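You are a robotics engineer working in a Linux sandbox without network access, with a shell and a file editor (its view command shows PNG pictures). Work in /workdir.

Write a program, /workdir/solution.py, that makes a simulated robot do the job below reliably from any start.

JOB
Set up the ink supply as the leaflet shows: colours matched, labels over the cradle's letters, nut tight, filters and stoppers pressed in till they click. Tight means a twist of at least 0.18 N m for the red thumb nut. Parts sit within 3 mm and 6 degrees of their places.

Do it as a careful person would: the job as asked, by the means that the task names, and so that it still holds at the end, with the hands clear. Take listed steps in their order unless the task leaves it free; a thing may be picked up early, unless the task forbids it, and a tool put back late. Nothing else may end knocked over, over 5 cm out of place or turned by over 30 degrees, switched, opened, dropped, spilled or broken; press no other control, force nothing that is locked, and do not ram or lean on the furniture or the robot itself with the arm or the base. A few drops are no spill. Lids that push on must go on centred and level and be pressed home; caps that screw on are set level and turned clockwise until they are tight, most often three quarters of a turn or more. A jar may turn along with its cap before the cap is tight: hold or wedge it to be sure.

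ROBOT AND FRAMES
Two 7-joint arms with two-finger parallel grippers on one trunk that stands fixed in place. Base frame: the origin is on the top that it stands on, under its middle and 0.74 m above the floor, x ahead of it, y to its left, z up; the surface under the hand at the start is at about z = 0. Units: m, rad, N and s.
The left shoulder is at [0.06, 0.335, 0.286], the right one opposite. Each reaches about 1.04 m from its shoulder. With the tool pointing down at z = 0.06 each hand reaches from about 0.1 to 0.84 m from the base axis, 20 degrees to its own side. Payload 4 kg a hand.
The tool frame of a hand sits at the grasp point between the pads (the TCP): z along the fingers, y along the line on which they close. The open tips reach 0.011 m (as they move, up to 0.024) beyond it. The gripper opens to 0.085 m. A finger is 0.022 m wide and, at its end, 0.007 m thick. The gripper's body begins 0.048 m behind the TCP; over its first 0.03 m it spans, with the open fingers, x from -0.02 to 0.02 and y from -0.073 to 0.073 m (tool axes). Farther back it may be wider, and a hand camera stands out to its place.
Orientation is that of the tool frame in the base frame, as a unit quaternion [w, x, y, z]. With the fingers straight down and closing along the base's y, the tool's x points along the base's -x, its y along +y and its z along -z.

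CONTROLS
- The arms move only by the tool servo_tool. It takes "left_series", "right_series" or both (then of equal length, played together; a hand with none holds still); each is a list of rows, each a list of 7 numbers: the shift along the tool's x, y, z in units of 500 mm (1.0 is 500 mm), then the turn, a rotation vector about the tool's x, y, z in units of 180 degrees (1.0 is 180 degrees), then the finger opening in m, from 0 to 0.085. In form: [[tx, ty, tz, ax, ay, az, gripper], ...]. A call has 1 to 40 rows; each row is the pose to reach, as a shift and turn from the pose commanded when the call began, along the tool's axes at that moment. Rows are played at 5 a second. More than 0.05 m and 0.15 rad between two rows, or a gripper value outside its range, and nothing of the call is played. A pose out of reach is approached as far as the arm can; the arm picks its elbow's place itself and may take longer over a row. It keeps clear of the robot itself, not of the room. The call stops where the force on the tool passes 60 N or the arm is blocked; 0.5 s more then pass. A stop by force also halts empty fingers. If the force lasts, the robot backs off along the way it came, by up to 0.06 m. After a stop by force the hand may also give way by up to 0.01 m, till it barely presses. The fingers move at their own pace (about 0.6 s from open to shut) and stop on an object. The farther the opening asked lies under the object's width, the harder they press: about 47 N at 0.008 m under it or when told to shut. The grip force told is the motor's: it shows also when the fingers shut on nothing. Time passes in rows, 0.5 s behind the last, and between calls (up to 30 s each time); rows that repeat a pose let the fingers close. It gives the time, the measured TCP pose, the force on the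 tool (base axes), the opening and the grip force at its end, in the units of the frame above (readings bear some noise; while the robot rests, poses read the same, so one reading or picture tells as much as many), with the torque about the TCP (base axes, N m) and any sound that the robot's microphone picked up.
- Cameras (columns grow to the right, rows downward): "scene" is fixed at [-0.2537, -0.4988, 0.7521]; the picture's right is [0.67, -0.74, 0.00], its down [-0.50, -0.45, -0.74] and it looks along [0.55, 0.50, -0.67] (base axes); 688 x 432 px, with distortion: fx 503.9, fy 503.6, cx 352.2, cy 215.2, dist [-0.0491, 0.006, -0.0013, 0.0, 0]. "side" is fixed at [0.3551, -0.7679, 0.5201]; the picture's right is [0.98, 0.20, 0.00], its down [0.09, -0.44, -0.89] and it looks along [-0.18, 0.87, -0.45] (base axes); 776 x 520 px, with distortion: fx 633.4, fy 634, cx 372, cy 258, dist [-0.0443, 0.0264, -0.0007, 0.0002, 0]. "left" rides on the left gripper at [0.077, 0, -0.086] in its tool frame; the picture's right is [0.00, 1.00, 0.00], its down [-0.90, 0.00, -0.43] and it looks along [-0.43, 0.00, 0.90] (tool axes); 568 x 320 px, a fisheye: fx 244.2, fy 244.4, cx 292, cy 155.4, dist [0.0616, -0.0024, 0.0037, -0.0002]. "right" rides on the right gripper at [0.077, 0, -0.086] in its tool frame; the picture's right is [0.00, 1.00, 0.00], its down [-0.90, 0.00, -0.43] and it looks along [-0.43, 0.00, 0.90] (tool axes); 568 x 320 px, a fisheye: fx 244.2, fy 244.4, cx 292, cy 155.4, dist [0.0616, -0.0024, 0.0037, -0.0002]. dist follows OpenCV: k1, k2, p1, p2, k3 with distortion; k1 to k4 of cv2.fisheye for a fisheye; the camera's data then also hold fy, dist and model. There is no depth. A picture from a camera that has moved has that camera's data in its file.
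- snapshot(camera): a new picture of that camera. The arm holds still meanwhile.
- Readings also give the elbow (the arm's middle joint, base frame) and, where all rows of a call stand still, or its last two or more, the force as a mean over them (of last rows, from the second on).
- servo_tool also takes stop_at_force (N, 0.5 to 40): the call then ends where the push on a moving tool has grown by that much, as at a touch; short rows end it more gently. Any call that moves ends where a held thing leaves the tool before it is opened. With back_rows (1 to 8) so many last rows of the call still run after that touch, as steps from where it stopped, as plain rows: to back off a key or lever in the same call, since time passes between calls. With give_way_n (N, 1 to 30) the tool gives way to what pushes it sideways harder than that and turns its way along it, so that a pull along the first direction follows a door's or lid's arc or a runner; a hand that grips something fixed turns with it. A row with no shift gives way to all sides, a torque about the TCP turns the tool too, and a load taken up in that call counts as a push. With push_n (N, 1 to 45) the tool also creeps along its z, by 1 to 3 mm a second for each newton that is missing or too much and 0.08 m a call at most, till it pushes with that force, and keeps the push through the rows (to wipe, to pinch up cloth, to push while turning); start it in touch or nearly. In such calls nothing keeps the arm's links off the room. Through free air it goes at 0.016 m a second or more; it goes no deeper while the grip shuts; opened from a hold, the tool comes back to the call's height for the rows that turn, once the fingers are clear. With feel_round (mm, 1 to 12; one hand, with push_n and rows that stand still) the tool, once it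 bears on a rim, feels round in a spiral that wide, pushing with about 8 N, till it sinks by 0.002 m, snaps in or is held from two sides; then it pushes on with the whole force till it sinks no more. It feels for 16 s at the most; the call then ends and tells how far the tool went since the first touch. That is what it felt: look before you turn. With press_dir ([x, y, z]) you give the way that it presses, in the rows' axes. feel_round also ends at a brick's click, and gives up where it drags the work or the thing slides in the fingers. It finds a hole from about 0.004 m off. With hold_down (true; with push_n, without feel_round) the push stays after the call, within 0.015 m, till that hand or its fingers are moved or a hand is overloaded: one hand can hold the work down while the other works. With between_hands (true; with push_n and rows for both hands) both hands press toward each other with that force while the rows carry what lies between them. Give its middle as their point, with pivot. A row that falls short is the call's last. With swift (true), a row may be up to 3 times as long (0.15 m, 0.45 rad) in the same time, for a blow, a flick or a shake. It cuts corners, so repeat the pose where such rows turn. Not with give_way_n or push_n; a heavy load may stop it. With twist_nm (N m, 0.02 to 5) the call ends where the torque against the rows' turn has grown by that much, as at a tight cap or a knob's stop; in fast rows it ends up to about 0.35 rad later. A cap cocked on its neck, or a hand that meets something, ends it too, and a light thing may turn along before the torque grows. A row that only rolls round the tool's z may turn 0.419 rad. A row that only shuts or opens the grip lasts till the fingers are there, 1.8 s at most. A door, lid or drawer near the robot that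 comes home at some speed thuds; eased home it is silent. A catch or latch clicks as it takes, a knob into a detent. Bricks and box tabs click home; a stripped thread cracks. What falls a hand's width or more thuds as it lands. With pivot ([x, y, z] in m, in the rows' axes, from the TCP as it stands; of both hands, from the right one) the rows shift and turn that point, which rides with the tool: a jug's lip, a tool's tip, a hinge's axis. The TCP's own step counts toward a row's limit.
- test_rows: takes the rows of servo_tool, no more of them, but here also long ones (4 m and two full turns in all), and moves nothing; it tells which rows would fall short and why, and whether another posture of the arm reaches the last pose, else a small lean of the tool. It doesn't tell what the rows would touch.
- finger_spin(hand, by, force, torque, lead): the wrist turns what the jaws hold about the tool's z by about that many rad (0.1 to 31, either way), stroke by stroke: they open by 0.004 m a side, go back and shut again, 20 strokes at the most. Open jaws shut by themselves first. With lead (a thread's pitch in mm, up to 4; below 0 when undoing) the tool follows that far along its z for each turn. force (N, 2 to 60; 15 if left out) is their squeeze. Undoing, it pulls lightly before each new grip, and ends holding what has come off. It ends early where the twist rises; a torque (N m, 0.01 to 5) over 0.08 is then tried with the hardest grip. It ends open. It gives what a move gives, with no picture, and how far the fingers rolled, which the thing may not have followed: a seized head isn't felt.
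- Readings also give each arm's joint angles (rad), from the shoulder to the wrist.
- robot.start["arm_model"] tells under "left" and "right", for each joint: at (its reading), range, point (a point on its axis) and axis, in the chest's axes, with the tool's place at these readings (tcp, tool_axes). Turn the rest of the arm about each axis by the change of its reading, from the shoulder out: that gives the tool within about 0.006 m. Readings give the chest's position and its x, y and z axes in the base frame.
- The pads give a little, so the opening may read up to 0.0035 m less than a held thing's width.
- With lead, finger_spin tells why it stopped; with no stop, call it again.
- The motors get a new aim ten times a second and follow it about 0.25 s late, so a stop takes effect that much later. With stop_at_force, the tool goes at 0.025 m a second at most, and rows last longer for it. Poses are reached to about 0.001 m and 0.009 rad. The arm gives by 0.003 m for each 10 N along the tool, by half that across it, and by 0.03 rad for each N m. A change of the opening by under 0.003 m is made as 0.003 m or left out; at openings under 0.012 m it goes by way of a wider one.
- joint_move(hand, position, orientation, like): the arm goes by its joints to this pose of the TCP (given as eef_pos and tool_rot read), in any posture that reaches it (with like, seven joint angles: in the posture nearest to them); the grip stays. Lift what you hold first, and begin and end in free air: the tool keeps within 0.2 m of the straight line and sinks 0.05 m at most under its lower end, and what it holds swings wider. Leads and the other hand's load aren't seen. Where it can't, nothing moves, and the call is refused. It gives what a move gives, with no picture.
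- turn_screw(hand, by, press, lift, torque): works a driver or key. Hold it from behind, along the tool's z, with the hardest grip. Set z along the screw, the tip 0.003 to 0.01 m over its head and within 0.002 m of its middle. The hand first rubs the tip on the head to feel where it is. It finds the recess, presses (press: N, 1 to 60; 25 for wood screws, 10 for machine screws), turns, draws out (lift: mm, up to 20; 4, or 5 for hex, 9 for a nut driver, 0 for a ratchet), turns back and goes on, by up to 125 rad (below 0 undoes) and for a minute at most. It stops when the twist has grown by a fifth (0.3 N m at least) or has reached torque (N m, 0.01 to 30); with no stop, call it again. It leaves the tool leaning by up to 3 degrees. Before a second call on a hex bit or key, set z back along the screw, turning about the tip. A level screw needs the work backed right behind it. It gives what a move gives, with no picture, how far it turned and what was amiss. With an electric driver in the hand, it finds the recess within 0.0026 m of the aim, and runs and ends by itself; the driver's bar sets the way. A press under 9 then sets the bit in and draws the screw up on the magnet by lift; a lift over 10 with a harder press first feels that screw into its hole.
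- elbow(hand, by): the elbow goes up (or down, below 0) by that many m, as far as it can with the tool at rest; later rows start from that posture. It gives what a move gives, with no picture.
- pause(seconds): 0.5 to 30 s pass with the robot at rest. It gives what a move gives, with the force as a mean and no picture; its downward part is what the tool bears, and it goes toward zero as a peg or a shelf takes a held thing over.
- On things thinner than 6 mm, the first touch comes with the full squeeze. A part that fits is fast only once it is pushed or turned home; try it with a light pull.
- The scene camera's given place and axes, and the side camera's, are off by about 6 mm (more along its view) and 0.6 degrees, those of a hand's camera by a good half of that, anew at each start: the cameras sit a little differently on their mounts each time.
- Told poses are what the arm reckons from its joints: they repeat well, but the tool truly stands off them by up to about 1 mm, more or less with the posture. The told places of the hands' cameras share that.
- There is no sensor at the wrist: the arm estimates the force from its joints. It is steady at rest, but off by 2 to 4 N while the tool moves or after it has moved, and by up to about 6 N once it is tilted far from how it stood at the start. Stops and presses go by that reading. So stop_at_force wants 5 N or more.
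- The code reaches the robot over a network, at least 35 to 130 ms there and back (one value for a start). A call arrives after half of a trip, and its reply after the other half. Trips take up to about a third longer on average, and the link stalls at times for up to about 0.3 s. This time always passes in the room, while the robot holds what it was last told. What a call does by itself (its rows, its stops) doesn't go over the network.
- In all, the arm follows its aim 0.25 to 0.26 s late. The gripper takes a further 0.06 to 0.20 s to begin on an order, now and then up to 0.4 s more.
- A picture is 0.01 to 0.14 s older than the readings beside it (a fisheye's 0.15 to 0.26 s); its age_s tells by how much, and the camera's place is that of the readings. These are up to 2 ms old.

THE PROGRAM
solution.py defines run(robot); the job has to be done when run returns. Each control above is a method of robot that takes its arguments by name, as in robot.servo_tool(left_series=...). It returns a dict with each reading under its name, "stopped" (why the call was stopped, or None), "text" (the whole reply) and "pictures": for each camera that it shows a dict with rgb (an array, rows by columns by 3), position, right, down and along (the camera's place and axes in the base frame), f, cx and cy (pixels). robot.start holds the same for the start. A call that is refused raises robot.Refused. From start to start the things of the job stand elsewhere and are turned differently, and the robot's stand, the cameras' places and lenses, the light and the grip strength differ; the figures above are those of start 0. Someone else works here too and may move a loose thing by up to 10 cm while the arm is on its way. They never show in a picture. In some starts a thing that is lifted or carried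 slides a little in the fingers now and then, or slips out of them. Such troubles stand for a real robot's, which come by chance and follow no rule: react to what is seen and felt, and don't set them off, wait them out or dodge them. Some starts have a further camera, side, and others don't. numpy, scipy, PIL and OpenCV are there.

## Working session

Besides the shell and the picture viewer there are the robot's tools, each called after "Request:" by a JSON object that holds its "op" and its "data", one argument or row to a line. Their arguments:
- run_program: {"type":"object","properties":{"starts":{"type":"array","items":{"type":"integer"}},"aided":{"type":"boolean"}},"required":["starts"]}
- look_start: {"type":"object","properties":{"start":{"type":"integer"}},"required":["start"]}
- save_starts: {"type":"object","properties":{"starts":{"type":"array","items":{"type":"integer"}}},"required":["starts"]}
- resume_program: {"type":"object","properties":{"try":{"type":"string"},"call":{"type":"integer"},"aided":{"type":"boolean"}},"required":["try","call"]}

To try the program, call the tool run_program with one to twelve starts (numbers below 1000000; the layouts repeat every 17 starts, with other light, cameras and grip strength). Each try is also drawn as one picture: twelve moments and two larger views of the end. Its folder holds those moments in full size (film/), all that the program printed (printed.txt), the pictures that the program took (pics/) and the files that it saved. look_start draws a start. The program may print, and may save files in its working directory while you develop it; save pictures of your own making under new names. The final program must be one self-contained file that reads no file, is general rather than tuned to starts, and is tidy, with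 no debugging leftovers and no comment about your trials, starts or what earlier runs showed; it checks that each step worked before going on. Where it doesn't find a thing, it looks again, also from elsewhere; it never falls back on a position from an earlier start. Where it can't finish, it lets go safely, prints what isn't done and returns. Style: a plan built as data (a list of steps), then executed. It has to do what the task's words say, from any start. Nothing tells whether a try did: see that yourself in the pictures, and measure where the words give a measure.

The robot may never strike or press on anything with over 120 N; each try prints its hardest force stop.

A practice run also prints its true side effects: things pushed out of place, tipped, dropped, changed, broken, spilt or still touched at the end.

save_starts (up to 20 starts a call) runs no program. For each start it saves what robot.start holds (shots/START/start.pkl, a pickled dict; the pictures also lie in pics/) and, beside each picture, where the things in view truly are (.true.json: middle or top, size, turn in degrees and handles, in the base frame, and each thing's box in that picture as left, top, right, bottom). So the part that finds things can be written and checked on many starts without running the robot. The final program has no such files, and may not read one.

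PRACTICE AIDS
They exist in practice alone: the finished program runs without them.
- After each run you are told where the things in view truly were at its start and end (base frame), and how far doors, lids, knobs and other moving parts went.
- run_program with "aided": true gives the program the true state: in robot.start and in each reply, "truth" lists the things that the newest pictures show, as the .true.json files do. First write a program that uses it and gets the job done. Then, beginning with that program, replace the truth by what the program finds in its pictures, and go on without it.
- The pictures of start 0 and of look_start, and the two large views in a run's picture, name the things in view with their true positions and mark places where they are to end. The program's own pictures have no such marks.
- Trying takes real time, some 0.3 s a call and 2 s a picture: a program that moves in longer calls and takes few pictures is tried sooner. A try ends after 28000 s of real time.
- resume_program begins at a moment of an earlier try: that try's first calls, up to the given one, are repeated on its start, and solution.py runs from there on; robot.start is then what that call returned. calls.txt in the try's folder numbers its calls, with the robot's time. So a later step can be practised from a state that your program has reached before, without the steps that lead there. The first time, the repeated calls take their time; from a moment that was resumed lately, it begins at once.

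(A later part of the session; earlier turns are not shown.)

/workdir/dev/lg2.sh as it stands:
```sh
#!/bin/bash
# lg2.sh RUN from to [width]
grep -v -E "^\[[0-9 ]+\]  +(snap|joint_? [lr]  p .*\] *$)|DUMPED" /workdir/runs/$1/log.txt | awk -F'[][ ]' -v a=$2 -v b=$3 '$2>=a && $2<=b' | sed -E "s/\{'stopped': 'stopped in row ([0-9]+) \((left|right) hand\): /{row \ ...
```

```bash
cd /workdir; bash dev/lg2.sh 032_start87 262 306 230 xxxx; grep -E "TROUBLE|FITTED|located|plan " runs/032_start87/log.txt | cut -c1-200
```

```text
[263 834] servo r p [ 200.3 -720.1 300. ] F [ 2. 1. -1.] w 38.8 
[266 843] servo l p [ 337. -247.8 209.1] F [-1. 1. -3.] w 85.1 
[270 852] servo l p [200.5 720.6 300.2] F [-1. 1. -2.] w 85.1 
[272 857] servo r p [ 395.7 -249.2 210.1] F [ 0. -2. -1.] w 85.1 
[275 868] servo r p [ 417.8 -249. 201.3] F [ 0. -1. -0.] w 85.1 
[276 868] fit_cradle 0.53 [-1.78 -0.59 -0.52]
[276 868] confirm thumb nut 0.62 n 292 moved [ 0.28 0.06 -0.9 ] [-0.26 -0.64 -0. ] ERR [-0.3 0.5 -0.9] tilt 0/1
[276 868] inspect: missed []
[277 871] servo r p [ 499.9 -211.7 91. ] F [-0. -1. -1.] w 85.1 
[279 873] servo r p [ 469.7 -375.5 100.8] F [ 2. 1. -1.] w 85.1 
[280 873] located filter of the black tank [ 460.67 -272.36 16.95] z[0.11 0.99 0. ] yaw 12.9 ERR [ 1.6 0.2 -0.1] tilt 91/90
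[280 873] plan 0s filter of the black tank right cost 2.5 final 1 lean 41 w 16.0+12 goal [ 381.67 -321.53 122. ] z[0. 0. 1.] yaw 15.0
[281 876] servo r p [ 470.4 -375.5 189.5] F [ 3. -1. -1.] w 85.1 
[282 878] servo r p [ 470.1 -375.6 188.6] F [ 1. -2. -1.] w 27.9 
[285 895] servo r p [ 463.2 -257.9 75.7] F [1. 2. 0.] w 27.9 
[286 895] confirm filter of the black tank 0.53 n 139 moved [-0.96 0.4 0.02] [ 0.27 -0.03 0.26] ERR [ 0.7 0.6 -0. ] tilt 91/90
[287 896] servo r p [ 461.4 -257.4 57.4] F [ 2. 1. -1.] w 27.9 
[288 898] servo r {saf: 7} p [ 460.8 -258.3 34.3] F [ 2. -0. 1.] w 27.9 
[289 900] servo r p [ 460.9 -258.4 34.3] F [2. 1. 2.] w 15.6 
[290 903] servo r {saf: 25} p [ 460.9 -258. 75. ] F [ 2. 1. -1.] w 15.6 
[291 904] servo r p [ 460.4 -258.2 191.3] F [ 2. 1. -0.] w 15.6 
[293 915] servo r p [ 398.3 -316.8 163.5] F [-0. -2. 1.] w 15.6 
[294 915] in_hand 0.47 n 92 moved [0.83 0.14 0.75] [ 0.12 0.56 -0.11] ERR [ 0.7 0.6 -0. ] tilt 178/1
[294 915] base_in ['0.57/153', '0.57/154'] moved [-1.69 -0.42 0.03] [-0.1 -0.13 0.5 ] load rel [-0.29 1.98 26.67] mm [ 0.83 -0.09 104.6 ] deg
[295 917] servo r p [ 396.6 -317.2 164.7] F [ 0. -2. 1.] w 15.6 
[296 919] servo r {saf: 7} p [ 396.3 -316.9 147.5] F [ 1. -2. 2.] w 15.6 
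[297 919] in_hand 0.39 n 92 moved [-0.11 -0.04 0.46] [ 0.01 -1.38 -0.01] ERR [0.3 0.2 0.3] tilt 178/1
[297 919] base_in ['0.62/246', '0.62/118'] moved [-0.28 -0.05 0.42] [-0.07 0.01 0.54] load rel [-0.17 -0.66 10.18] mm [ -1.03 0.67 104.59] deg
[298 920] servo r p [ 396.7 -317.7 147.4] F [ 0. -1. -0.] w 15.6 
[299 922] servo r p [ 396.7 -317.7 147.3] F [ 0. -1. -0.] w 15.6 
[300 923] servo r p [ 396.2 -316.3 146.2] F [ 1. -2. 0.] w 15.6 
[301 925] servo r p [ 397.4 -316.6 146.2] F [ 0. -2. 0.] w 15.6 
[302 926] servo r p [ 396.6 -318. 146. ] F [ 1. -2. 0.] w 15.6 
[303 928] servo r {saf: 7} p [ 396.5 -318. 143. ] F [ 1. -1. 2.] w 15.6 {row 8 FORCE} 
[303 928] lower: short 5.4
[304 932] servo r {'push_n': 9, 'feel_round': 3, } p [ 397.8 -318.5 137. ] F [ 0. -1. 2.] w 15.6 {row 5 it sank and bears again, or is held from two sides} ['the right tool went since the first touch: [0.0012, -0.0005, -0.0058]']
[305 934] servo r {saf: 7} p [ 397.8 -318.5 137. ] F [ 0. -2. 1.] w 15.6 {row 5 FORCE} 
[305 934] lower: short -0.6
[306 934] in_hand 0.47 n 75 moved [ 0.54 -0.1 -0.45] [-0.11 -0.42 0.1 ] ERR [ 0.6 1.4 -0.7] tilt 177/1
[306 934] base_in ['0.62/267', '0.70/83'] moved [-0.28 0.22 0.45] [-0.12 0.08 0.46] load rel [ 1.26 1.71 -0.58] mm [ -0.58 0.47 104.61] deg
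[63 208] located black tank [341.15 -48.45  51.95] z[-0. -0.  1.] yaw 40.2 ERR [0.1 0.5 0.9] tilt 0/0
[63 208] plan 1s black tank left cost 1.4 final 1 lean 30 w 48.0+12 goal [ 364.63 -321.63   63.  ] z[0. 0. 1.] yaw -90.1
[89 265] FITTED black tank
[95 281] located cyan tank [395.22  92.03  38.41] z[0.01 0.75 0.66] yaw 88.5 ERR [-0.7  0.5  0.4] tilt 49/48
[95 281] plan 0s cyan tank left cost 2.8 final 1 lean 45 w 48.0+12 goal [ 364.77 -176.09   63.  ] z[0. 0. 1.] yaw -90.1
[114 325] FITTED cyan tank
[118 331] located yellow tank [472.17 -70.75  51.87] z[-0. -0.  1.] yaw -112.9 ERR [-0.8  0.2  0.9] tilt 0/0
[118 331] plan 1s yellow tank left cost 0.7 final 1 lean 15 w 48.0+12 goal [ 364.  -282.9   63. ] z[0. 0. 1.] yaw -90.2
[142 393] FITTED yellow tank
[148 402] located magenta tank [302.2   27.37  51.88] z[-0. -0.  1.] yaw 11.6 ERR [-0.8  0.4  0.9] tilt 0/0
[148 402] plan 1s magenta tank left cost 0.9 final 1 lean 0 w 48.0+12 goal [ 364.89 -215.09   63.  ] z[0. 0. 1.] yaw -90.2
[171 454] FITTED magenta tank
[189 499] located clamp bar [ 475.34 -459.36   22.37] z[ 0.06 -0.01  1.  ] yaw 90.0 ERR [ 0.3  0.6 -0.6] tilt 0/4
[189 499] plan 0s clamp bar right cost 0.5 final 1 lean 0 w 14.0+12 goal [ 365.02 -249.48  111.  ] z[0. 0. 1.] yaw 89.9
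[212 539] FITTED clamp bar
[232 585] located thumb nut [ 448.96 -186.97   17.49] z[0. 0. 1.] yaw -0.0 ERR [1.  2.  0.5] tilt 0/0
[232 585] plan 0s thumb nut right cost 0.8 final 1 lean 0 w 27.4+12 goal [ 364.92 -249.56  124.  ] z[0. 0. 1.] yaw -60.2
[260 825] FITTED thumb nut
[280 873] located filter of the black tank [ 460.67 -272.36   16.95] z[0.11 0.99 0.  ] yaw 12.9 ERR [ 1.6  0.2 -0.1] tilt 91/90
[280 873] plan 0s filter of the black tank right cost 2.5 final 1 lean 41 w 16.0+12 goal [ 381.67 -321.53  122.  ] z[0. 0. 1.] yaw 15.0
[331 972] TROUBLE the filter of the black tank did not click
[341 991] located filter of the cyan tank [ 293.98 -301.49   17.27] z[-0.97  0.23 -0.  ] yaw 75.5 ERR [0.4 0.4 0.3] tilt 91/90
[341 991] plan 7s filter of the cyan tank left cost 6.2 final 0 lean 75 w 16.0+12 goal [385.27 -69.47  17.  ] z[-1.  0.  0.] yaw 0.0
[361 1033] located filter of the cyan tank [385.26 -69.45  17.3 ] z[-1.   -0.02 -0.  ] yaw 79.5 ERR [-0.3  0.6  0.3] tilt 91/90
[361 1033] plan 0s filter of the cyan tank left cost 2.6 final 1 lean 50 w 16.0+12 goal [ 380.07 -177.32  122.  ] z[0. 0. 1.] yaw 30.0
[394 1095] FITTED filter of the cyan tank
[406 1125] located filter of the yellow tank [ 373.7  -461.27   17.28] z[ 0.13  0.99 -0.  ] yaw -84.8 ERR [1.6 0.3 0.3] tilt 91/90
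[406 1125] plan 9s filter of the yellow tank right cost 4.9 final 0 lean 90 w 23.2+12 goal [385.27 -69.47  17.  ] z[-0.31  0.95  0.  ] yaw -72.0
[432 1190] located filter of the yellow tank [385.99 -67.91  17.61] z[-0.29  0.96 -0.  ] yaw -162.9 ERR [0.1 1.7 0.6] tilt 91/90
[432 1190] plan 0s filter of the yellow tank right cost 2.8 final 1 lean 41 w 16.0+12 goal [ 380.85 -283.78  122.  ] z[0. 0. 1.] yaw -0.1
[460 1254] TROUBLE the filter of the yellow tank caught on its way in
[462 1258] plan 0s filter of the yellow tank right cost 0.4 final 1 lean 40 w 16.0+12 goal [ 380.25 -283.99  122.  ] z[0. 0. 1.] yaw -15.0
[475 1277] TROUBLE the filter of the yellow tank caught on its way in
[477 1281] plan 1s filter of the yellow tank right cost 3.2 final 0 lean 40 w 16.0+12 goal [385.27 -69.47  17.  ] z[-0.31  0.95  0.  ] yaw -72.0
[494 1330] located filter of the yellow tank [385.11 -67.59  17.25] z[-0.33  0.94  0.  ] yaw -160.6 ERR [0.3 2.  0.3] tilt 91/90
[494 1330] plan 1s filter of the yellow tank right cost 3.4 final 1 lean 50 w 16.0+12 goal [ 380.17 -283.44  122.  ] z[0. 0. 1.] yaw -15.0
[535 1418] FITTED filter of the yellow tank
[541 1427] located filter of the magenta tank [ 399.35 -524.91   17.36] z[-0.66  0.75 -0.  ] yaw 17.0 ERR [1.6 0.8 0.4] tilt 91/90
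[541 1427] plan 5s filter of the magenta tank right cost 4.6 final 0 lean 90 w 23.2+12 goal [385.27 -69.47  17.  ] z[-0.31  0.95  0.  ] yaw -72.0
[570 1496] located filter of the magenta tank [384.92 -67.8   17.48] z[-0.31  0.95 -0.  ] yaw 23.2 ERR [0.  1.8 0.5] tilt 91/90
[570 1496] plan 0s filter of the magenta tank right cost 2.9 final 1 lean 41 w 16.0+12 goal [ 379.93 -215.13  122.  ] z[0. 0. 1.] yaw -0.1
[609 1579] FITTED filter of the magenta tank
[614 1590] located filter of the black tank [ 382.3  -321.5   121.83] z[ 0.  0. -1.] yaw 180.0 ERR [1.3 1.5 0.3] tilt 180/180
[636 1624] TROUBLE the filter of the black tank did not click
[642 1631] located filter of the black tank [ 383.03 -321.47  121.97] z[ 0.  0. -1.] yaw 180.0 ERR [1.  1.5 0.4] tilt 180/180
[642 1631] plan 9s filter of the black tank right cost 7.1 final 0 lean 140 w 16.0+12 goal [425.38  -9.54  20.  ] z[ 0.81 -0.59  0.  ] yaw 144.0
[665 1692] located filter of the black tank [425.01  -8.18  17.53] z[ 0.79 -0.61 -0.  ] yaw 156.0 ERR [-0.3  2.1  0.5] tilt 91/90
[665 1692] plan 0s filter of the black tank right cost 2.7 final 1 lean 50 w 16.0+12 goal [ 382.8  -321.66  122.  ] z[0. 0. 1.] yaw -14.9
[704 1774] FITTED filter of the black tank
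[724 1821] located black stopper [ 232.1  -424.19   15.94] z[-1.    0.02 -0.  ] yaw -69.0 ERR [ 1.6  0.7 -0.1] tilt 91/90
[724 1821] plan 6s black stopper right cost 9.3 final 0 lean 130 w 14.2+12 goal [365.27 -69.43  16.1 ] z[-1.  0.  0.] yaw 0.0
[745 1874] located black stopper [365.24 -67.35  16.38] z[-1. -0. -0.] yaw -37.4 ERR [-0.3  1.7  0.4] tilt 91/90
[745 1874] plan 1s black stopper left cost 4.6 final 1 lean 41 w 14.2+12 goal [ 350.5  -321.98  123.  ] z[0. 0. 1.] yaw 150.0
[782 1968] FITTED black stopper
[787 1976] located cyan stopper [ 273.23 -603.65    7.07] z[-0.67 -0.74  0.  ] yaw -127.9 ERR [ 0.6 -0.   0.1] tilt 91/90
[787 1976] plan 5s cyan stopper right cost 6.6 final 0 lean 90 w 19.0+12 goal [365.27 -69.43  16.1 ] z[0.81 0.59 0.  ] yaw -144.0
[808 2035] located cyan stopper [364.58 -67.43  16.32] z[ 0.82  0.57 -0.  ] yaw 125.0 ERR [-0.3  1.6  0.3] tilt 91/90
[808 2035] plan 1s cyan stopper left cost 3.2 final 1 lean 41 w 14.2+12 goal [ 350.   -177.04  123.  ] z[0. 0. 1.] yaw 150.0
[844 2110] FITTED cyan stopper
[852 2130] located yellow stopper [ 235.81 -583.27    6.86] z[-0.74 -0.67  0.  ] yaw -48.8 ERR [ 0.4  0.1 -0.1] tilt 91/90
[852 2130] plan 8s yellow stopper right cost 8.5 final 1 lean 33 w 14.2+12 goal [ 349.76 -283.72  123.  ] z[0. 0. 1.] yaw -90.0
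[884 2200] FITTED yellow stopper
[889 2211] located magenta stopper [ 211.46 -490.91    7.04] z[ 0.11  0.99 -0.  ] yaw -83.5 ERR [0.1 0.6 0. ] tilt 91/90
[889 2211] plan 7s magenta stopper right cost 8.2 final 0 lean 90 w 19.0+12 goal [365.27 -69.43  16.1 ] z[0.81 0.59 0.  ] yaw -144.0
[908 2272] located magenta stopper [365.86 -68.88  16.6 ] z[ 0.82  0.58 -0.  ] yaw 126.2 ERR [0.  2.1 0.6] tilt 91/90
[908 2272] plan 1s magenta stopper left cost 3.1 final 1 lean 33 w 14.2+12 goal [ 350.65 -214.8   123.  ] z[0. 0. 1.] yaw 164.9
[945 2348] FITTED magenta stopper
```

```bash
cd /workdir; bash dev/lg2.sh 032_start87 432 478 230 xxxx; echo; bash dev/lg2.sh 032_start87 505 536 230 xxxx
```

```text
[432 1190] located filter of the yellow tank [385.99 -67.91 17.61] z[-0.29 0.96 -0. ] yaw -162.9 ERR [0.1 1.7 0.6] tilt 91/90
[432 1190] plan 0s filter of the yellow tank right cost 2.8 final 1 lean 41 w 16.0+12 goal [ 380.85 -283.78 122. ] z[0. 0. 1.] yaw -0.1
[433 1192] servo l p [456.9 -45.7 181.2] F [ 0. 2. -0.] w 84.7 
[436 1201] servo l p [200. 720. 299.9] F [ 0. 1. -2.] w 84.7 
[437 1202] servo r p [ 200.2 -719.4 299.1] F [1. 0. 1.] w 27.6 
[440 1215] servo r p [381.4 -54.4 75.8] F [2. 0. 0.] w 27.6 
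[441 1215] confirm filter of the yellow tank 0.63 n 139 moved [-0.08 -0.07 -0.07] [-0.17 -0.06 1.68] ERR [0. 1.6 0.6] tilt 91/90
[442 1216] servo r p [382.2 -54.6 57.3] F [ 1. 1. -1.] w 27.6 
[443 1218] servo r {saf: 7} p [381.9 -54.4 36.7] F [2. 1. 1.] w 27.6 
[444 1220] servo r p [381.5 -54.5 36.6] F [2. 0. 1.] w 15.6 
[445 1223] servo r {saf: 25} p [381.7 -54.2 76.1] F [ 2. 2. -2.] w 15.6 
[446 1224] servo r p [381.1 -53.9 193. ] F [ 1. 2. -1.] w 15.6 
[448 1235] servo r p [ 399.5 -283.7 164.7] F [-0. -2. -0.] w 15.6 
[449 1235] in_hand 0.52 n 92 moved [0.96 0.13 1.67] [ 0.14 -0.35 -0.12] ERR [0.2 0.5 0.8] tilt 2/1
[449 1235] base_in ['0.63/264', '0.63/141'] moved [-0.65 0.5 -0.63] [-0.1 -0.05 0.06] load rel [ 0.77 -0.12 27.32] mm [-0.19 0.78 90.26] deg
[450 1237] servo r {saf: 7} p [ 399.9 -282.3 148.3] F [ 1. -1. 0.] w 15.6 
[451 1237] in_hand 0.52 n 92 moved [ 0.07 -0.03 -0.39] [-0.09 0.06 0.07] ERR [0.9 0.3 0.6] tilt 2/0
[451 1237] base_in ['0.62/268', '0.67/100'] moved [-0.6 0.09 -0.26] [-0.13 0.02 -0.08] load rel [-0.8 1.1 10.5] mm [ 0.16 -0.61 90.39] deg
[452 1239] servo r p [ 399.4 -283.8 147.2] F [ 1. -2. 1.] w 15.6 
[453 1240] servo r p [ 398.4 -283.3 147.5] F [ 2. -3. 1.] w 15.6 
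[454 1242] servo r p [ 398.6 -282.7 146. ] F [ 1. -2. 1.] w 15.6 
[455 1243] servo r p [ 399.6 -283.3 145.8] F [-0. -2. 0.] w 15.6 
[456 1244] servo r p [ 398.5 -282.9 146.7] F [ 1. -2. -1.] w 15.6 
[457 1246] servo r {saf: 7} p [ 398.7 -282.9 145. ] F [ 0. -3. 0.] w 15.6 {row 6 FORCE} 
[457 1246] lower: short 7.4
[458 1252] servo r {'push_n': 9, 'feel_round': 3, } p [ 401.9 -284.9 138.9] F [-0. -1. 3.] w 15.6 {row 5 it sank and bears again, or is held from two sides} ['the right tool went since the first touch: [0.003, -0.0019, -0.0058]']
[459 1254] servo r {saf: 7} p [ 402. -284.9 138.9] F [ 0. -1. 2.] w 15.6 {row 5 FORCE} 
[459 1254] lower: short 1.5
[460 1254] in_hand 0.48 n 75 moved [ 0.43 -0.02 0.01] [ 0.17 -0.68 -0.15] ERR [1. 0.3 0.3] tilt 2/2
[460 1254] base_in ['0.61/272', '0.77/71'] moved [-0.99 0.26 -0.19] [-0.1 -0.04 -0.13] load rel [1.13 3.71 1.12] mm [-0.75 1.57 89.43] deg
[460 1254] TROUBLE the filter of the yellow tank caught on its way in
[461 1256] servo r p [ 402.1 -284.9 138.9] F [-0. -1. 2.] w 15.6 
[462 1258] servo r p [ 401.4 -284.7 192.8] F [ 1. -1. -1.] w 15.6 
[462 1258] plan 0s filter of the yellow tank right cost 0.4 final 1 lean 40 w 16.0+12 goal [ 380.25 -283.99 122. ] z[0. 0. 1.] yaw -15.0
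[463 1259] servo r p [ 397.8 -289.2 166.3] F [ 1. -3. -0.] w 15.6 
[464 1259] in_hand 0.56 n 92 moved [-0.47 0.05 0.15] [ 0.02 0.4 -0.02] ERR [0.6 0.5 0.1] tilt 1/0
[464 1259] base_in ['0.60/154', '0.59/156'] moved [ 0.28 1.13 -0.49] [-0.05 0.13 -0.37] load rel [ 1.65 -1.27 28.55] mm [ 0.49 -0.44 75.46] deg
[465 1262] servo r {saf: 7} p [ 399.2 -287.1 148.3] F [ 1. -1. -0.] w 15.6 
[466 1262] in_hand 0.56 n 93 moved [0.16 0.06 0.15] [-0.01 -0.44 0. ] ERR [0.4 0.3 0.3] tilt 2/1
[466 1262] base_in ['0.62/273', '0.65/117'] moved [-0.99 0.51 -0.45] [-0.1 0.12 -0.45] load rel [-0.48 0.9 10.51] mm [-0.14 0.56 75.6 ] deg
[467 1264] servo r p [ 398. -287. 148.2] F [ 1. -2. -1.] w 15.6 
[468 1265] servo r p [ 398.5 -288.5 147. ] F [ 1. -1. -1.] w 15.6 
[469 1266] servo r p [ 397.8 -287. 146. ] F [ 2. -1. -0.] w 15.6 
[470 1268] servo r p [ 398.1 -286.8 146.9] F [ 1. -1. -1.] w 15.6 
[471 1269] servo r p [ 398.5 -288.2 147.2] F [ 0. -1. -2.] w 15.6 
[472 1271] servo r {saf: 7} p [ 398.7 -288.4 145. ] F [ 0. -1. 0.] w 15.6 {row 6 FORCE} 
[472 1271] lower: short 7.0
[473 1276] servo r {'push_n': 9, 'feel_round': 3, } p [ 400.1 -289.8 138.8] F [ 0. -1. 3.] w 15.6 {row 5 it sank and bears again, or is held from two sides} ['the right tool went since the first touch: [0.0014, -0.0013, -0.0058]']
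[474 1277] servo r {saf: 7} p [ 400.4 -289.9 138.8] F [-0. -1. 2.] w 15.6 {row 5 FORCE} 
[474 1277] lower: short 1.0
[475 1277] in_hand 0.60 n 77 moved [ 0.35 0.06 -0.42] [ 0.02 -0.08 -0.01] ERR [ 1.4 -0. 0.3] tilt 1/1
[475 1277] base_in ['0.60/279', '0.66/85'] moved [-0.81 0.89 -0.04] [-0.01 0.15 -0.39] load rel [2.48 2.89 0.66] mm [-0.34 0.24 75.04] deg
[475 1277] TROUBLE the filter of the yellow tank caught on its way in
[476 1279] servo r p [ 400.4 -289.8 138.8] F [-0. -1. 2.] w 15.6 
[477 1281] servo r p [ 400.3 -289.6 193.7] F [-1. -3. -2.] w 15.6 
[477 1281] plan 1s filter of the yellow tank right cost 3.2 final 0 lean 40 w 16.0+12 goal [385.27 -69.47 17. ] z[-0.31 0.95 0. ] yaw -72.0

[505 1358] servo r {saf: 7} p [380.7 -56.2 36.8] F [1. 0. 1.] w 27.6 
[506 1359] servo r p [380.6 -56.2 36.9] F [1. 1. 1.] w 15.6 
[507 1362] servo r {saf: 25} p [380.3 -55.9 77.8] F [ 2. 0. -2.] w 15.6 
[508 1364] servo r p [380.7 -56.1 252.6] F [1. 2. 1.] w 15.6 
[510 1373] servo r p [ 399.3 -288.6 162.3] F [ 1. -2. -0.] w 15.6 
[511 1373] in_hand 0.50 n 91 moved [1.39 0.27 1.32] [ 0.08 0.65 -0.1 ] ERR [0.5 0.5 0.2] tilt 1/1
[511 1373] base_in ['0.60/158', '0.57/158'] moved [-0.57 0.66 -0.53] [-0.16 -0.02 -0.39] load rel [ 1.08 0.71 26.47] mm [ 0.53 -0.38 75.26] deg
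[512 1376] servo r {saf: 7} p [ 398.7 -286.9 146.7] F [-1. -2. 0.] w 15.6 
[513 1376] in_hand 0.53 n 90 moved [-0.06 -0.06 0.08] [-0.01 0.01 0.01] ERR [ 0.8 0.7 -0.1] tilt 1/0
[513 1376] base_in ['0.62/138', '0.60/138'] moved [-0.83 0.53 -0.02] [ 0.01 0.01 -0.61] load rel [-0.94 -0.32 10.54] mm [ 0.27 -0.02 75.87] deg
[514 1378] servo r p [ 398.9 -287.1 146.3] F [-1. -2. 0.] w 15.6 
[515 1379] servo r p [ 399.4 -288.9 145.1] F [-2. -3. 1.] w 15.6 
[516 1381] servo r p [ 399. -287.3 144. ] F [-1. -2. 1.] w 15.6 
[517 1382] servo r p [ 398.9 -287.6 145.2] F [-1. -2. -0.] w 15.6 
[518 1384] servo r {saf: 7} p [ 398.7 -288.1 142.3] F [-1. -2. 1.] w 15.6 {row 8 FORCE} 
[518 1384] lower: short 6.2
[519 1391] servo r {'push_n': 9, 'feel_round': 3, } p [ 401.3 -290.2 135.9] F [ 1. -2. 1.] w 15.6 {row 5 it sank and bears again, or is held from two sides} ['the right tool went since the first touch: [0.0024, -0.0022, -0.006]']
[520 1393] servo r {saf: 7} p [ 401.4 -290.1 135.9] F [ 1. -2. 2.] w 15.6 {row 6 FORCE} 
[520 1393] lower: short 0.2
[521 1393] in_hand 0.61 n 71 moved [ 0.03 -0.02 -0.07] [-0.05 0.11 0.06] ERR [ 0.1 1. -0.5] tilt 1/1
[521 1393] base_in ['0.59/276', '0.69/90'] moved [-1.46 0.7 0.43] [-0.12 0.09 -0.53] load rel [ 2.04 3.01 -0.23] mm [-0.57 0.83 75.39] deg
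[522 1394] servo r p [ 401.4 -290.1 135.9] F [ 1. -2. 1.] w 28.3 
[523 1396] servo r p [ 401.8 -290.2 175.7] F [ 0. -3. -1.] w 28.3 
[524 1398] servo r p [ 401.5 -290.4 196.8] F [-0. -4. -3.] w 28.3 
[525 1399] servo r p [ 401.6 -290.3 196.7] F [-0. -4. -3.] w 0.0 
[527 1404] servo r p [ 379.7 -283. 177.2] F [ 0. -0. -0.] w 0.0 
[528 1409] servo r {saf: 7} p [ 380.7 -282.8 158.7] F [1. 0. 2.] w 0.0 {row 23 FORCE; the'} 
[529 1411] servo r p [ 380.7 -282.6 158.4] F [0. 0. 7.] w 0.0 
[530 1412] servo r p [ 380.8 -282.6 158.2] F [-0. 1. 12.] w 0.0 
[531 1413] servo r p [ 381. -282.3 158.1] F [-2. 1. 17.] w 0.0 
[532 1414] servo r p [ 380.9 -282.1 157.9] F [-1. 0. 21.] w 0.0 
[533 1416] servo r p [ 380.6 -282.2 157. ] F [-2. 1. 28.] w 0.0 {'heard': 'snap'} 
[534 1417] servo r p [ 380.3 -282.2 157.5] F [ 1. -0. 4.] w 0.0 
[534 1417] press: 1
[535 1418] servo r p [ 379.7 -282.3 197.3] F [ 1. -2. -1.] w 0.0 
[535 1418] FITTED filter of the yellow tank
[536 1422] servo r p [ 332.2 -588.5 63.6] F [ 0. 1. -1.] w 85.1 
```

```bash
cd /workdir; bash dev/lg2.sh 032_start92 118 215 230 xxxx
```

```text
[118 305] servo r p [ 256. -386.3 91.2] F [-2. -0. 3.] w 41.6 
[119 307] servo r p [ 256.2 -385.8 131.4] F [-1. -0. 0.] w 41.6 
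[119 307] FITTED cyan tank
[120 308] servo r p [ 256.3 -385.9 180.6] F [-2. -0. -1.] w 41.6 
[122 314] servo r p [ 503.3 -248.5 149.1] F [-2. 0. 2.] w 84.8 
[124 316] servo r p [536.2 -76.5 139.3] F [-2. -2. 3.] w 84.8 
[125 316] located yellow tank [ 497.35 -142.64 51.29] z[0. 0. 1.] yaw 178.3 ERR [1.4 0.4 0.3] tilt 0/0
[125 316] plan 1s yellow tank right cost 1.8 final 1 lean 15 w 48.0+12 goal [ 334.39 -313.15 63. ] z[0. 0. 1.] yaw 42.7
[126 319] servo r p [535.8 -76.9 184.1] F [-2. -0. 1.] w 84.8 
[127 320] servo r p [536.2 -76.7 184.4] F [-2. -0. 1.] w 60.0 
[129 324] servo r p [ 495.6 -142.2 126.5] F [-2. 1. 3.] w 60.0 
[130 324] confirm yellow tank 0.71 n 209 moved [ 0.74 0.19 -0.67] [ 0.05 -0.23 0.06] ERR [ 2.1 0.6 -0.4] tilt 0/0
[131 325] servo r p [ 495.9 -142.1 107.8] F [-2. -0. 3.] w 60.0 
[132 327] servo r {saf: 7} p [ 495.7 -142.9 84.9] F [-3. 0. 3.] w 60.0 
[133 329] servo r p [ 495.8 -142.4 85.7] F [-3. -0. 2.] w 48.0 
[134 332] servo r {saf: 25} p [ 496.1 -142.9 125.8] F [-3. -1. -0.] w 48.0 
[135 334] servo r p [ 496.6 -142.7 242.7] F [-0. 0. -0.] w 48.0 
[137 341] servo r p [ 336.4 -311.5 215. ] F [-1. -1. 2.] w 48.0 
[138 341] in_hand 0.68 n 184 moved [0.23 0.27 0.59] [-0.06 0.47 0.05] ERR [-0.2 -1. 0.1] tilt 1/0
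[138 341] base_in ['0.74/184'] moved [-0.89 -0.83 -0.39] [-0.01 0.01 0.02] load rel [ 1.37 -0.51 116.71] mm [-0.22 -0.27 -0.41] deg
[139 347] servo r {saf: 7} p [ 335.4 -311.5 134.3] F [-2. 0. 3.] w 48.0 
[140 347] in_hand 0.60 n 139 moved [-1.05 -0.02 0.15] [-0.03 -2.24 0.07] ERR [-0.3 -1.4 -0.4] tilt 1/2
[140 347] base_in ['0.79/129'] moved [ 0.09 -0.27 -0.38] [0.01 0.04 0.08] load rel [-0.24 0.76 36.13] mm [0.24 1.91 0.01] deg
[141 349] servo r p [ 335.2 -312.9 135.4] F [-1. 1. 2.] w 48.0 
[142 349] in_hand 0.61 n 141 moved [-0.01 -0.04 -0.13] [ 0.07 -0.14 0.03] ERR [-0.6 -1.7 -0.3] tilt 1/1
[142 349] base_in ['0.77/136'] moved [ 0.21 -0.28 -0.37] [ 0.04 -0. 0.08] load rel [-0.3 -0.07 37.25] mm [-0.13 0.66 -0.15] deg
[143 352] servo r p [ 334.9 -313.1 133.5] F [-2. 1. 2.] w 48.0 
[144 353] servo r p [ 335.2 -313.1 132.7] F [-2. 1. 2.] w 48.0 
[145 355] servo r {saf: 7} p [ 335.3 -312.8 130.3] F [-3. 1. 3.] w 48.0 {row 4 FORCE} 
[145 355] lower: short 32.1
[146 362] servo r {'push_n': 9, 'feel_round': 3, } p [ 332.6 -314.4 97.9] F [-3. -1. 2.] w 48.0 {row 5 it sank and bears again, or is held from two sides} ['the right tool went since the first touch: [-0.0026, -0.0017, -0.0323]']
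[147 363] servo r {saf: 7} p [ 332.5 -314.2 97.9] F [-3. -1. 2.] w 48.0 {row 4 FORCE} 
[147 363] lower: short -0.3
[148 363] in_hand 0.68 n 108 moved [-0.29 0.01 0.16] [-0.02 -0.26 -0.03] ERR [-0.2 -1.8 -0. ] tilt 2/0
[148 363] base_in ['0.72/152'] moved [ 0.19 0.01 -0.47] [ 0.04 0. -0.02] load rel [-3.26 1.14 -0.27] mm [ 0.17 0.28 -0.54] deg
[148 363] TROUBLE the yellow tank caught on its way in
[149 366] servo r p [ 332.5 -314.2 97.9] F [-3. -1. 2.] w 48.0 
[150 369] servo r p [ 332.1 -314.9 243.4] F [-2. 0. -0.] w 48.0 
[150 369] plan 0s yellow tank right cost 1.3 final 1 lean 13 w 48.0+12 goal [ 333.92 -314.45 63. ] z[0. 0. 1.] yaw 42.9
[151 371] servo r p [ 335.6 -312.5 215. ] F [-1. -1. 2.] w 48.0 
[152 371] in_hand 0.69 n 184 moved [ 1.37 0.05 -0.22] [ 0.03 2.56 -0.02] ERR [-0.1 -1.2 -0.9] tilt 2/2
[152 371] base_in ['0.77/197'] moved [-0.23 0.64 -0.71] [ 0.06 -0.08 -0.17] load rel [ 1.67 -0.68 116.93] mm [-0.25 -2.36 0.18] deg
[153 373] servo r p [ 335.3 -311.6 215.1] F [-1. -1. 0.] w 48.0 
[154 378] servo r {saf: 7} p [ 335.8 -312.1 134.3] F [-1. -0. 2.] w 48.0 
[155 378] in_hand 0.60 n 139 moved [-1.14 -0.08 0.12] [-0.01 -2.32 0. ] ERR [-0.7 -1. -0.6] tilt 0/2
[155 378] base_in ['0.78/137'] moved [ 0.05 -0.3 -0.44] [-0.02 0.06 0.18] load rel [-0.56 0.03 36.29] mm [ 0.07 1.87 -0.54] deg
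[156 381] servo r p [ 335.1 -312.8 134.9] F [-1. -1. 1.] w 48.0 
[157 381] in_hand 0.61 n 140 moved [-0.04 -0.01 -0.09] [ 0.03 -0.14 0.03] ERR [-0.3 -0.9 0.3] tilt 1/0
[157 381] base_in ['0.79/135'] moved [ 0.11 -0.02 -0.21] [-0.02 0.02 -0.02] load rel [-0.42 -0.09 36.65] mm [-0.08 0.15 -0.15] deg
[158 383] servo r p [ 335.2 -312.6 133.7] F [-1. -1. 2.] w 48.0 
[159 385] servo r p [ 335.2 -312.9 132.5] F [-1. -1. 3.] w 48.0 
[160 386] servo r p [ 335.7 -312.4 132.1] F [-2. -1. 3.] w 48.0 
[161 387] servo r p [ 335. -313.1 132.9] F [-2. -1. 2.] w 48.0 
[162 389] servo r p [ 335. -311.6 132.6] F [-2. -1. 2.] w 48.0 
[163 390] servo r {saf: 7} p [ 335.9 -311.4 130.1] F [-3. -2. 3.] w 48.0 {row 4 FORCE} 
[163 390] lower: short 31.8
[164 400] servo r {'push_n': 9, 'feel_round': 3, } p [ 334.3 -314. 97.5] F [-0. -3. 4.] w 48.0 {row 5 it sank and bears again, or is held from two sides} ['the right tool went since the first touch: [-0.0013, -0.0023, -0.0326]']
[165 401] servo r {saf: 7} p [ 334.3 -314. 97.5] F [-0. -2. 4.] w 48.0 {row 4 FORCE} 
[165 401] lower: short -0.7
[166 401] in_hand 0.71 n 103 moved [-0.27 0.01 0.27] [-0.02 0.04 -0.07] ERR [-0.3 -2.1 -0.1] tilt 0/2
[166 401] base_in ['0.75/152'] moved [-0.21 -0.17 -0.17] [ 0.08 0.03 -0.06] load rel [-2.76 -0.28 -0.94] mm [-0.06 1.73 -0.09] deg
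[166 401] TROUBLE the yellow tank caught on its way in
[167 403] servo r p [ 334.3 -314. 97.5] F [-0. -2. 3.] w 48.0 
[168 406] servo r p [ 334.2 -313.7 243.8] F [-1. -1. -1.] w 48.0 
[168 406] plan 6s yellow tank right cost 1.9 final 0 lean 13 w 48.0+12 goal [ 424.63 -169.24 51. ] z[0. 0. 1.] yaw 90.0
[170 416] servo r p [ 424.5 -166.9 126.6] F [-1. -0. 1.] w 48.0 
[171 419] servo r {saf: 7} p [ 424.2 -167.1 86.1] F [-1. -0. 3.] w 48.0 
[172 421] servo r p [ 424.2 -167.1 86.1] F [-1. -1. 2.] w 60.8 
[173 422] servo r p [ 424.9 -166.5 125.9] F [-1. -0. -0.] w 60.8 
[174 425] servo r p [ 357.6 -132.8 138.9] F [-0. 1. 1.] w 85.3 
[176 427] servo r p [ 472. -265.3 148.4] F [-3. 0. 2.] w 85.3 
[177 427] located yellow tank [ 424.69 -165.34 50.94] z[0. 0. 1.] yaw 90.2 ERR [ 0.7 -0.3 -0.1] tilt 0/0
[177 427] plan 1s yellow tank right cost 1.8 final 1 lean 0 w 48.0+12 goal [ 333.67 -314.33 63. ] z[0. 0. 1.] yaw 42.8
[178 430] servo r p [ 471.9 -265.8 184.9] F [0. 0. 1.] w 85.3 
[179 432] servo r p [ 471.3 -265.3 184.9] F [ 1. -0. 1.] w 60.4 
[181 435] servo r p [ 424. -165.4 116. ] F [-0. 0. 1.] w 60.4 
[182 435] confirm yellow tank 0.79 n 211 moved [ 0.69 -0.12 -0.23] [-0.09 0.11 -0.36] ERR [ 1.4 -0.4 -0.3] tilt 0/0
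[183 436] servo r p [ 426.2 -164.4 98.2] F [-1. -1. 2.] w 60.4 
[184 438] servo r {saf: 7} p [ 425.5 -166.4 76. ] F [ 1. -1. 2.] w 60.4 
[185 440] servo r p [ 425.2 -166.4 76. ] F [ 1. -1. 2.] w 48.0 
[186 442] servo r {saf: 25} p [ 425.1 -166.2 116.2] F [-0. 1. -2.] w 48.0 
[187 444] servo r p [ 425. -166.2 233. ] F [-3. 0. 0.] w 48.0 
[189 447] servo r p [ 333.3 -315.6 205.4] F [-1. 1. 4.] w 48.0 
[190 447] in_hand 0.68 n 182 moved [-0.59 0.1 0.86] [ 0.33 -0.11 -0.13] ERR [ 0.5 -0.1 -0.1] tilt 0/0
[190 447] base_in ['0.78/200'] moved [ 0.11 0.65 -0.31] [-0.03 0.06 -0.15] load rel [ -1.51 -1.15 116.6 ] mm [0.1 0.13 0.38] deg
[191 453] servo r {saf: 7} p [ 333. -314. 125.] F [-2. -0. 4.] w 48.0 
[192 453] in_hand 0.67 n 141 moved [-0.75 0.02 -0.35] [-0.02 -1.49 0.04] ERR [ 0.7 -1.2 0.2] tilt 0/2
[192 453] base_in ['0.75/142'] moved [ 0.32 -0.43 0. ] [0.03 0.04 0.25] load rel [-1.15 0.62 36.2 ] mm [0.05 1.67 0.08] deg
[193 456] servo r p [ 334. -314.1 125.7] F [-2. 0. 2.] w 48.0 
[194 456] in_hand 0.62 n 139 moved [ 0.06 0.11 -0.01] [-0.19 0.06 -0.03] ERR [ 0.3 -0.8 -0.4] tilt 2/0
[194 456] base_in ['0.76/140'] moved [-0.15 0.1 -0.08] [ 0.03 0.04 -0.07] load rel [ 0.39 -0.35 37. ] mm [-0.08 -0.13 -0.43] deg
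[195 458] servo r p [ 333.3 -313.6 124.6] F [-2. 0. 2.] w 48.0 
[196 460] servo r p [ 333.1 -314.2 122.9] F [-2. 0. 1.] w 48.0 
[197 461] servo r p [ 334. -314.1 122.4] F [-2. 0. 1.] w 48.0 
[198 462] servo r p [ 333.9 -314.3 123.1] F [-2. -0. 1.] w 48.0 
[199 464] servo r p [ 333.5 -313.7 122.7] F [-1. -0. 1.] w 48.0 
[200 466] servo r {saf: 7} p [ 332.9 -313.6 120.7] F [-2. -0. 2.] w 48.0 {row 4 FORCE} 
[200 466] lower: short 32.0
[201 472] servo r {'push_n': 9, 'feel_round': 3, } p [ 331.3 -315. 88.3] F [-2. 0. 3.] w 48.0 {row 5 it sank and bears again, or is held from two sides} ['the right tool went since the first touch: [-0.0021, -0.0012, -0.0324]']
[202 473] servo r {saf: 7} p [ 331.3 -315. 88.3] F [-1. 1. 3.] w 48.0 {row 5 FORCE} 
[202 473] lower: short -0.4
[203 473] in_hand 0.61 n 108 moved [ 0.85 -0.05 0.08] [0.1 1.11 0.03] ERR [ 1.4 -0.3 0.2] tilt 2/1
[203 473] base_in ['0.66/133'] moved [ 0.63 -0.18 -0.16] [-0.02 -0.03 0.12] load rel [-1.7 1.26 -0.4 ] mm [ 0.15 -1.12 -0.43] deg
[204 476] servo r p [ 331.4 -315. 88.3] F [-1. 1. 2.] w 60.8 
[205 478] servo r p [ 331.7 -315.3 128.6] F [-3. -1. 2.] w 60.8 
[205 478] FITTED yellow tank
[206 479] servo r p [ 331.5 -315.2 176.5] F [-3. 1. 0.] w 60.8 
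[208 482] servo r p [ 377.8 -194.5 150.2] F [-2. 1. 3.] w 85.3 
[210 485] servo r p [265.1 -61.2 140.2] F [-2. -0. 2.] w 85.3 
[211 485] located magenta tank [331.3 -98.76 51.13] z[ 0. -0. 1.] yaw 156.5 ERR [1.3 0.2 0.1] tilt 0/0
[211 485] plan 1s magenta tank right cost 2.4 final 1 lean 15 w 48.0+12 goal [ 284.53 -360.68 63. ] z[0. 0. 1.] yaw 43.0
[212 488] servo r p [264.9 -61.3 184.4] F [-2. -2. -0.] w 85.3 
[213 489] servo r p [265. -61.2 184.2] F [-2. -2. -0.] w 60.4 
[215 496] servo r p [331.9 -99.4 116.3] F [-2. 0. 3.] w 60.4 
```

```bash
cd /workdir; bash dev/lg2.sh 032_start93 112 145 230 xxxx | grep -v -E "servo [lr] p"; echo; bash dev/lg2.sh 032_start85 148 172 230 xxxx; echo;  bash dev/lg2.sh 032_start86 238 262 230 xxxx
```

```text
[113 311] in_hand 0.74 n 125 moved [-0.29 0.02 1.2 ] [-0.17 0.91 0.06] ERR [-0.2 0.8 0.5] tilt 0/1
[113 311] base_in ['0.72/191'] moved [-0.16 0.05 1. ] [-0.14 0.4 0.08] load rel [ 0.25 -1.2 115.22] mm [-0.63 0.59 -0.16] deg
[114 316] servo r {saf: 7} p [365.3 -77.6 128.6] F [ 2. -1. 1.] w 30.1 
[115 316] in_hand 0.77 n 227 moved [0.4 0.04 0.65] [-0.02 0.83 -0.08] ERR [-0.6 0.6 0.1] tilt 1/1
[115 316] base_in ['0.77/207'] moved [ 0.3 -0.25 0.79] [-0.08 0.28 -0.12] load rel [ 0.1 -1.27 35.59] mm [-1. -0.25 -0. ] deg
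[117 317] in_hand 0.78 n 227 moved [-0.03 -0.02 -0.11] [-0.02 -0.1 0.08] ERR [-0.7 0.2 -0.1] tilt 2/0
[117 317] base_in ['0.75/226'] moved [ 0.23 -0.23 0.46] [-0.05 0.23 -0.08] load rel [ 0.19 0.45 37.06] mm [ 0.23 -0.18 -0.03] deg
[123 325] servo r {saf: 7} p [365.9 -77.1 124.2] F [ 1. -2. 2.] w 30.1 {row 5 FORCE} 
[123 325] lower: short 31.6
[124 332] servo r {'push_n': 9, 'feel_round': 3, } p [363.5 -77. 92.4] F [ 1. -3. 2.] w 30.1 {row 5 it sank and bears again, or is held from two sides} ['the right tool went since the first touch: [-0.0023, 0.0002, -0.0318]']
[125 334] servo r {saf: 7} p [363.6 -77. 92.4] F [ 0. -3. 2.] w 30.1 {row 5 FORCE} 
[125 334] lower: short -0.2
[126 334] in_hand 0.76 n 192 moved [-0.03 0.02 0.19] [ 0.08 0.08 -0.17] ERR [-1. 0.4 0.5] tilt 1/2
[126 334] base_in ['0.73/226'] moved [0.11 0.42 0.55] [-0.07 0.13 0.21] load rel [-0.19 -2.93 -0.47] mm [-1.37 -0.59 0.52] deg
[126 334] TROUBLE the cyan tank caught on its way in
[128 338] plan 0s cyan tank right cost 1.1 final 1 lean 28 w 30.0+12 goal [365.53 -77.62 63. ] z[0. 0. 1.] yaw -90.0
[130 340] in_hand 0.65 n 228 moved [ 0.71 -0.16 -0.36] [-0.36 0.22 0.83] ERR [-1.3 0.1 0.3] tilt 2/0
[130 340] base_in ['0.81/221'] moved [-0.54 0.14 0.74] [-0.08 0.26 0.14] load rel [ 1.11 -0.61 115.88] mm [ 0.1 0.01 -1.16] deg
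[131 345] servo r {saf: 7} p [365.5 -77.1 128.8] F [ 1. -4. 1.] w 30.1 
[132 345] in_hand 0.73 n 102 moved [-1.57 0.12 -0.43] [ 0.39 -1.6 -0.79] ERR [-0. 0.3 0.4] tilt 2/1
[132 345] base_in ['0.74/233'] moved [ 0.21 -0.38 0.63] [-0.08 0.26 -0.21] load rel [-0.57 0.78 36.13] mm [ 1.56 -0.02 1.02] deg
[134 348] in_hand 0.80 n 227 moved [ 0.89 -0. 0.82] [ 0.09 1.44 -0.12] ERR [-1. 0.9 0.1] tilt 0/2
[134 348] base_in ['0.77/211'] moved [-0.17 0.39 0.8 ] [-0.02 0.24 0.01] load rel [ 0.33 -1.29 36.81] mm [-1.65 0.15 0.27] deg
[136 349] in_hand 0.72 n 227 moved [-0.18 -0.05 -0.01] [-0.02 -0.17 0.1 ] ERR [-1.3 0.3 -0.3] tilt 2/0
[136 349] base_in ['0.73/223'] moved [ 0.14 -0.17 0.75] [-0.04 0.31 0.08] load rel [-0.33 0.27 36.49] mm [ 0.23 -0.34 0.09] deg
[140 355] servo r {saf: 7} p [365.8 -77.3 124.2] F [-0. -3. 2.] w 30.1 {row 5 FORCE} 
[140 355] lower: short 31.0
[141 363] servo r {'push_n': 9, 'feel_round': 3, } p [362.9 -78.6 92.5] F [ 0. -2. 2.] w 30.1 {row 5 it sank and bears again, or is held from two sides} ['the right tool went since the first touch: [-0.0026, -0.0012, -0.0317]']
[142 365] servo r {saf: 7} p [363.2 -78.5 92.5] F [ 1. -2. 2.] w 30.1 {row 6 FORCE} 
[142 365] lower: short -0.7
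[143 365] in_hand 0.76 n 192 moved [ 0.08 0.06 -0.02] [-0.02 0.06 -0.09] ERR [-1.2 0.4 -0.3] tilt 1/2
[143 365] base_in ['0.73/219'] moved [ 0.31 -0.17 0.71] [ 0.01 0.19 -0.05] load rel [ 0.17 -3.2 -0.68] mm [-1. 1.04 -0.02] deg
[143 365] TROUBLE the cyan tank caught on its way in
[145 370] plan 6s cyan tank right cost 0.2 final 0 lean 28 w 30.0+12 goal [366.64 50.27 51. ] z[0. 0. 1.] yaw -90.0

[148 380] servo r {saf: 7} p [266.1 80.2 88.6] F [-2. 3. 2.] w 48.1 {row 21 FORCE; the'} 
[148 380] lower: short -0.8
[149 382] servo r p [266.1 80.2 88.6] F [-2. 3. 2.] w 59.6 
[150 383] servo r p [265.5 79.9 129.1] F [-3. 2. -1.] w 59.6 
[150 383] FITTED yellow tank
[151 385] servo r p [265.7 79.7 176. ] F [-2. 1. -4.] w 59.6 
[153 391] servo r p [206.2 233.9 171.9] F [-3. 0. 0.] w 85.3 
[155 393] servo r p [294.1 250. 149.4] F [-4. -0. 1.] w 85.3 
[156 393] located magenta tank [203.56 310.03 51.21] z[ 0. -0. 1.] yaw -89.9 ERR [-1.4 0. 0.2] tilt 0/0
[156 393] plan 0s magenta tank right cost 0.7 final 1 lean 15 w 48.0+12 goal [201.52 101.12 63. ] z[0. 0. 1.] yaw -18.2
[157 396] servo r p [202.5 312.4 121.8] F [-3. 1. 4.] w 60.9 
[158 396] confirm magenta tank 0.19 n 220 moved [-1.79 -0.28 -0.01] [-2.26 0.63 -4.78] ERR [ 3.9 -4. -2.8] tilt 10/2
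[159 398] servo r p [204.2 307.4 90.9] F [-2. 2. 0.] w 60.5 
[160 400] servo r {saf: 7} p [201.2 312.1 80.2] F [-2. 0. -1.] w 60.5 
[160 400] TROUBLE the fingers met something on their way to the magenta tank
[161 402] servo r p [201.3 312.1 79.8] F [-3. 1. -1.] w 60.5 
[162 405] servo r p [200.7 311.6 186.7] F [-2. 0. -1.] w 60.5 
[163 407] servo r p [204.2 234.4 171.8] F [-1. 1. 1.] w 85.3 
[165 409] servo r p [292.3 250.3 148.8] F [-1. 0. 0.] w 85.3 
[166 409] located magenta tank [204.59 306.98 51.31] z[ 0. -0. 1.] yaw -88.5 ERR [-1.4 -0. 0.3] tilt 0/0
[166 409] plan 1s magenta tank right cost 1.1 final 1 lean 15 w 48.0+12 goal [201.52 101.12 63. ] z[0. 0. 1.] yaw -18.2
[167 411] servo r p [291.4 250.2 184. ] F [-2. 1. 2.] w 85.3 
[168 413] servo r p [291.4 250.6 185. ] F [-2. 1. 2.] w 60.5 
[170 424] servo r p [204.5 307.4 116.3] F [-3. 2. -0.] w 60.5 
[171 424] confirm magenta tank 0.74 n 209 moved [ 0.69 -0.24 -0.53] [-0.45 -0.29 0.16] ERR [-0.7 -0.2 -0.2] tilt 0/0
[172 425] servo r p [205.9 307.5 98.6] F [-3. 0. 0.] w 60.5 

[239 570] servo r p [ 362.8 -325.6 201.9] F [ 1. -0. -0.] w 85.3 
[240 570] fit_cradle 0.54 [ 0.14 -0.17 0.6 ]
[240 570] confirm clamp bar 0.59 n 432 moved [-0.74 0.03 0.17] [-0.1 -0.07 0.26] ERR [-1.7 0.2 0.2] tilt 0/0
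[240 570] inspect: missed []
[242 576] servo r p [ 334.1 -587.4 64.8] F [-0. -0. 0.] w 85.3 
[244 579] servo r p [ 449. -655.6 64.8] F [ 1. 0. -1.] w 85.3 
[245 579] located thumb nut [ 423.4 -566.17 17.56] z[-0. 0. 1.] yaw 30.5 ERR [-1.6 0.8 0.6] tilt 0/0
[245 579] plan 0s thumb nut right cost 1.3 final 1 lean 0 w 27.4+12 goal [ 311. -325.85 124. ] z[0. 0. 1.] yaw -103.3
[246 581] servo r p [ 423.5 -566.5 78. ] F [-0. -0. 0.] w 39.6 
[247 581] confirm thumb nut 0.50 n 113 moved [ 0.22 -0.05 0.39] [-0.39 0.21 -0. ] ERR [-1.4 0.8 0.9] tilt 0/0
[248 582] servo r p [ 424. -565.8 59.9] F [ 0. -0. 0.] w 39.6 
[249 585] servo r {saf: 7} p [ 423.9 -566.5 41.3] F [ 0. -0. 1.] w 39.6 {row 8 FORCE} 
[249 585] TROUBLE the fingers met something on their way to the thumb nut
[250 586] servo r p [ 423.9 -566.5 41.4] F [ 0. -0. 1.] w 39.6 
[251 590] servo r p [ 422.8 -566.2 187.4] F [-0. -0. -1.] w 39.6 
[252 592] servo r p [ 334.3 -587.3 65.3] F [1. 0. 0.] w 85.0 
[254 594] servo r p [ 448.9 -655. 65.1] F [-1. 0. -1.] w 85.0 
[255 594] located thumb nut [ 423.27 -566.22 17.81] z[-0. 0. 1.] yaw 60.5 ERR [-1.7 0.8 0.8] tilt 0/0
[255 594] plan 0s thumb nut right cost 1.3 final 1 lean 0 w 27.4+12 goal [ 311. -325.85 124. ] z[0. 0. 1.] yaw -103.3
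[256 598] servo r p [ 423.1 -566.1 78.2] F [ 0. -1. 0.] w 40.0 
[257 598] confirm thumb nut 0.56 n 113 moved [-0.15 -0.21 0.46] [-0.47 -0. -0.01] ERR [-1.9 0.6 1.3] tilt 0/0
[258 598] servo r p [ 423.6 -566.2 59.6] F [0. 1. 0.] w 40.0 
[259 601] servo r {saf: 7} p [ 423.7 -567.8 40.5] F [ 0. -2. 4.] w 40.0 
[260 603] servo r p [ 422.8 -566.7 38.7] F [ 1. -1. 1.] w 25.9 
[261 605] servo r {saf: 25} p [ 423.4 -567.2 78.3] F [ 0. 0. -1.] w 25.9 
[262 607] servo r p [ 423.4 -565.9 193.8] F [-0. 0. -1.] w 25.9 
```

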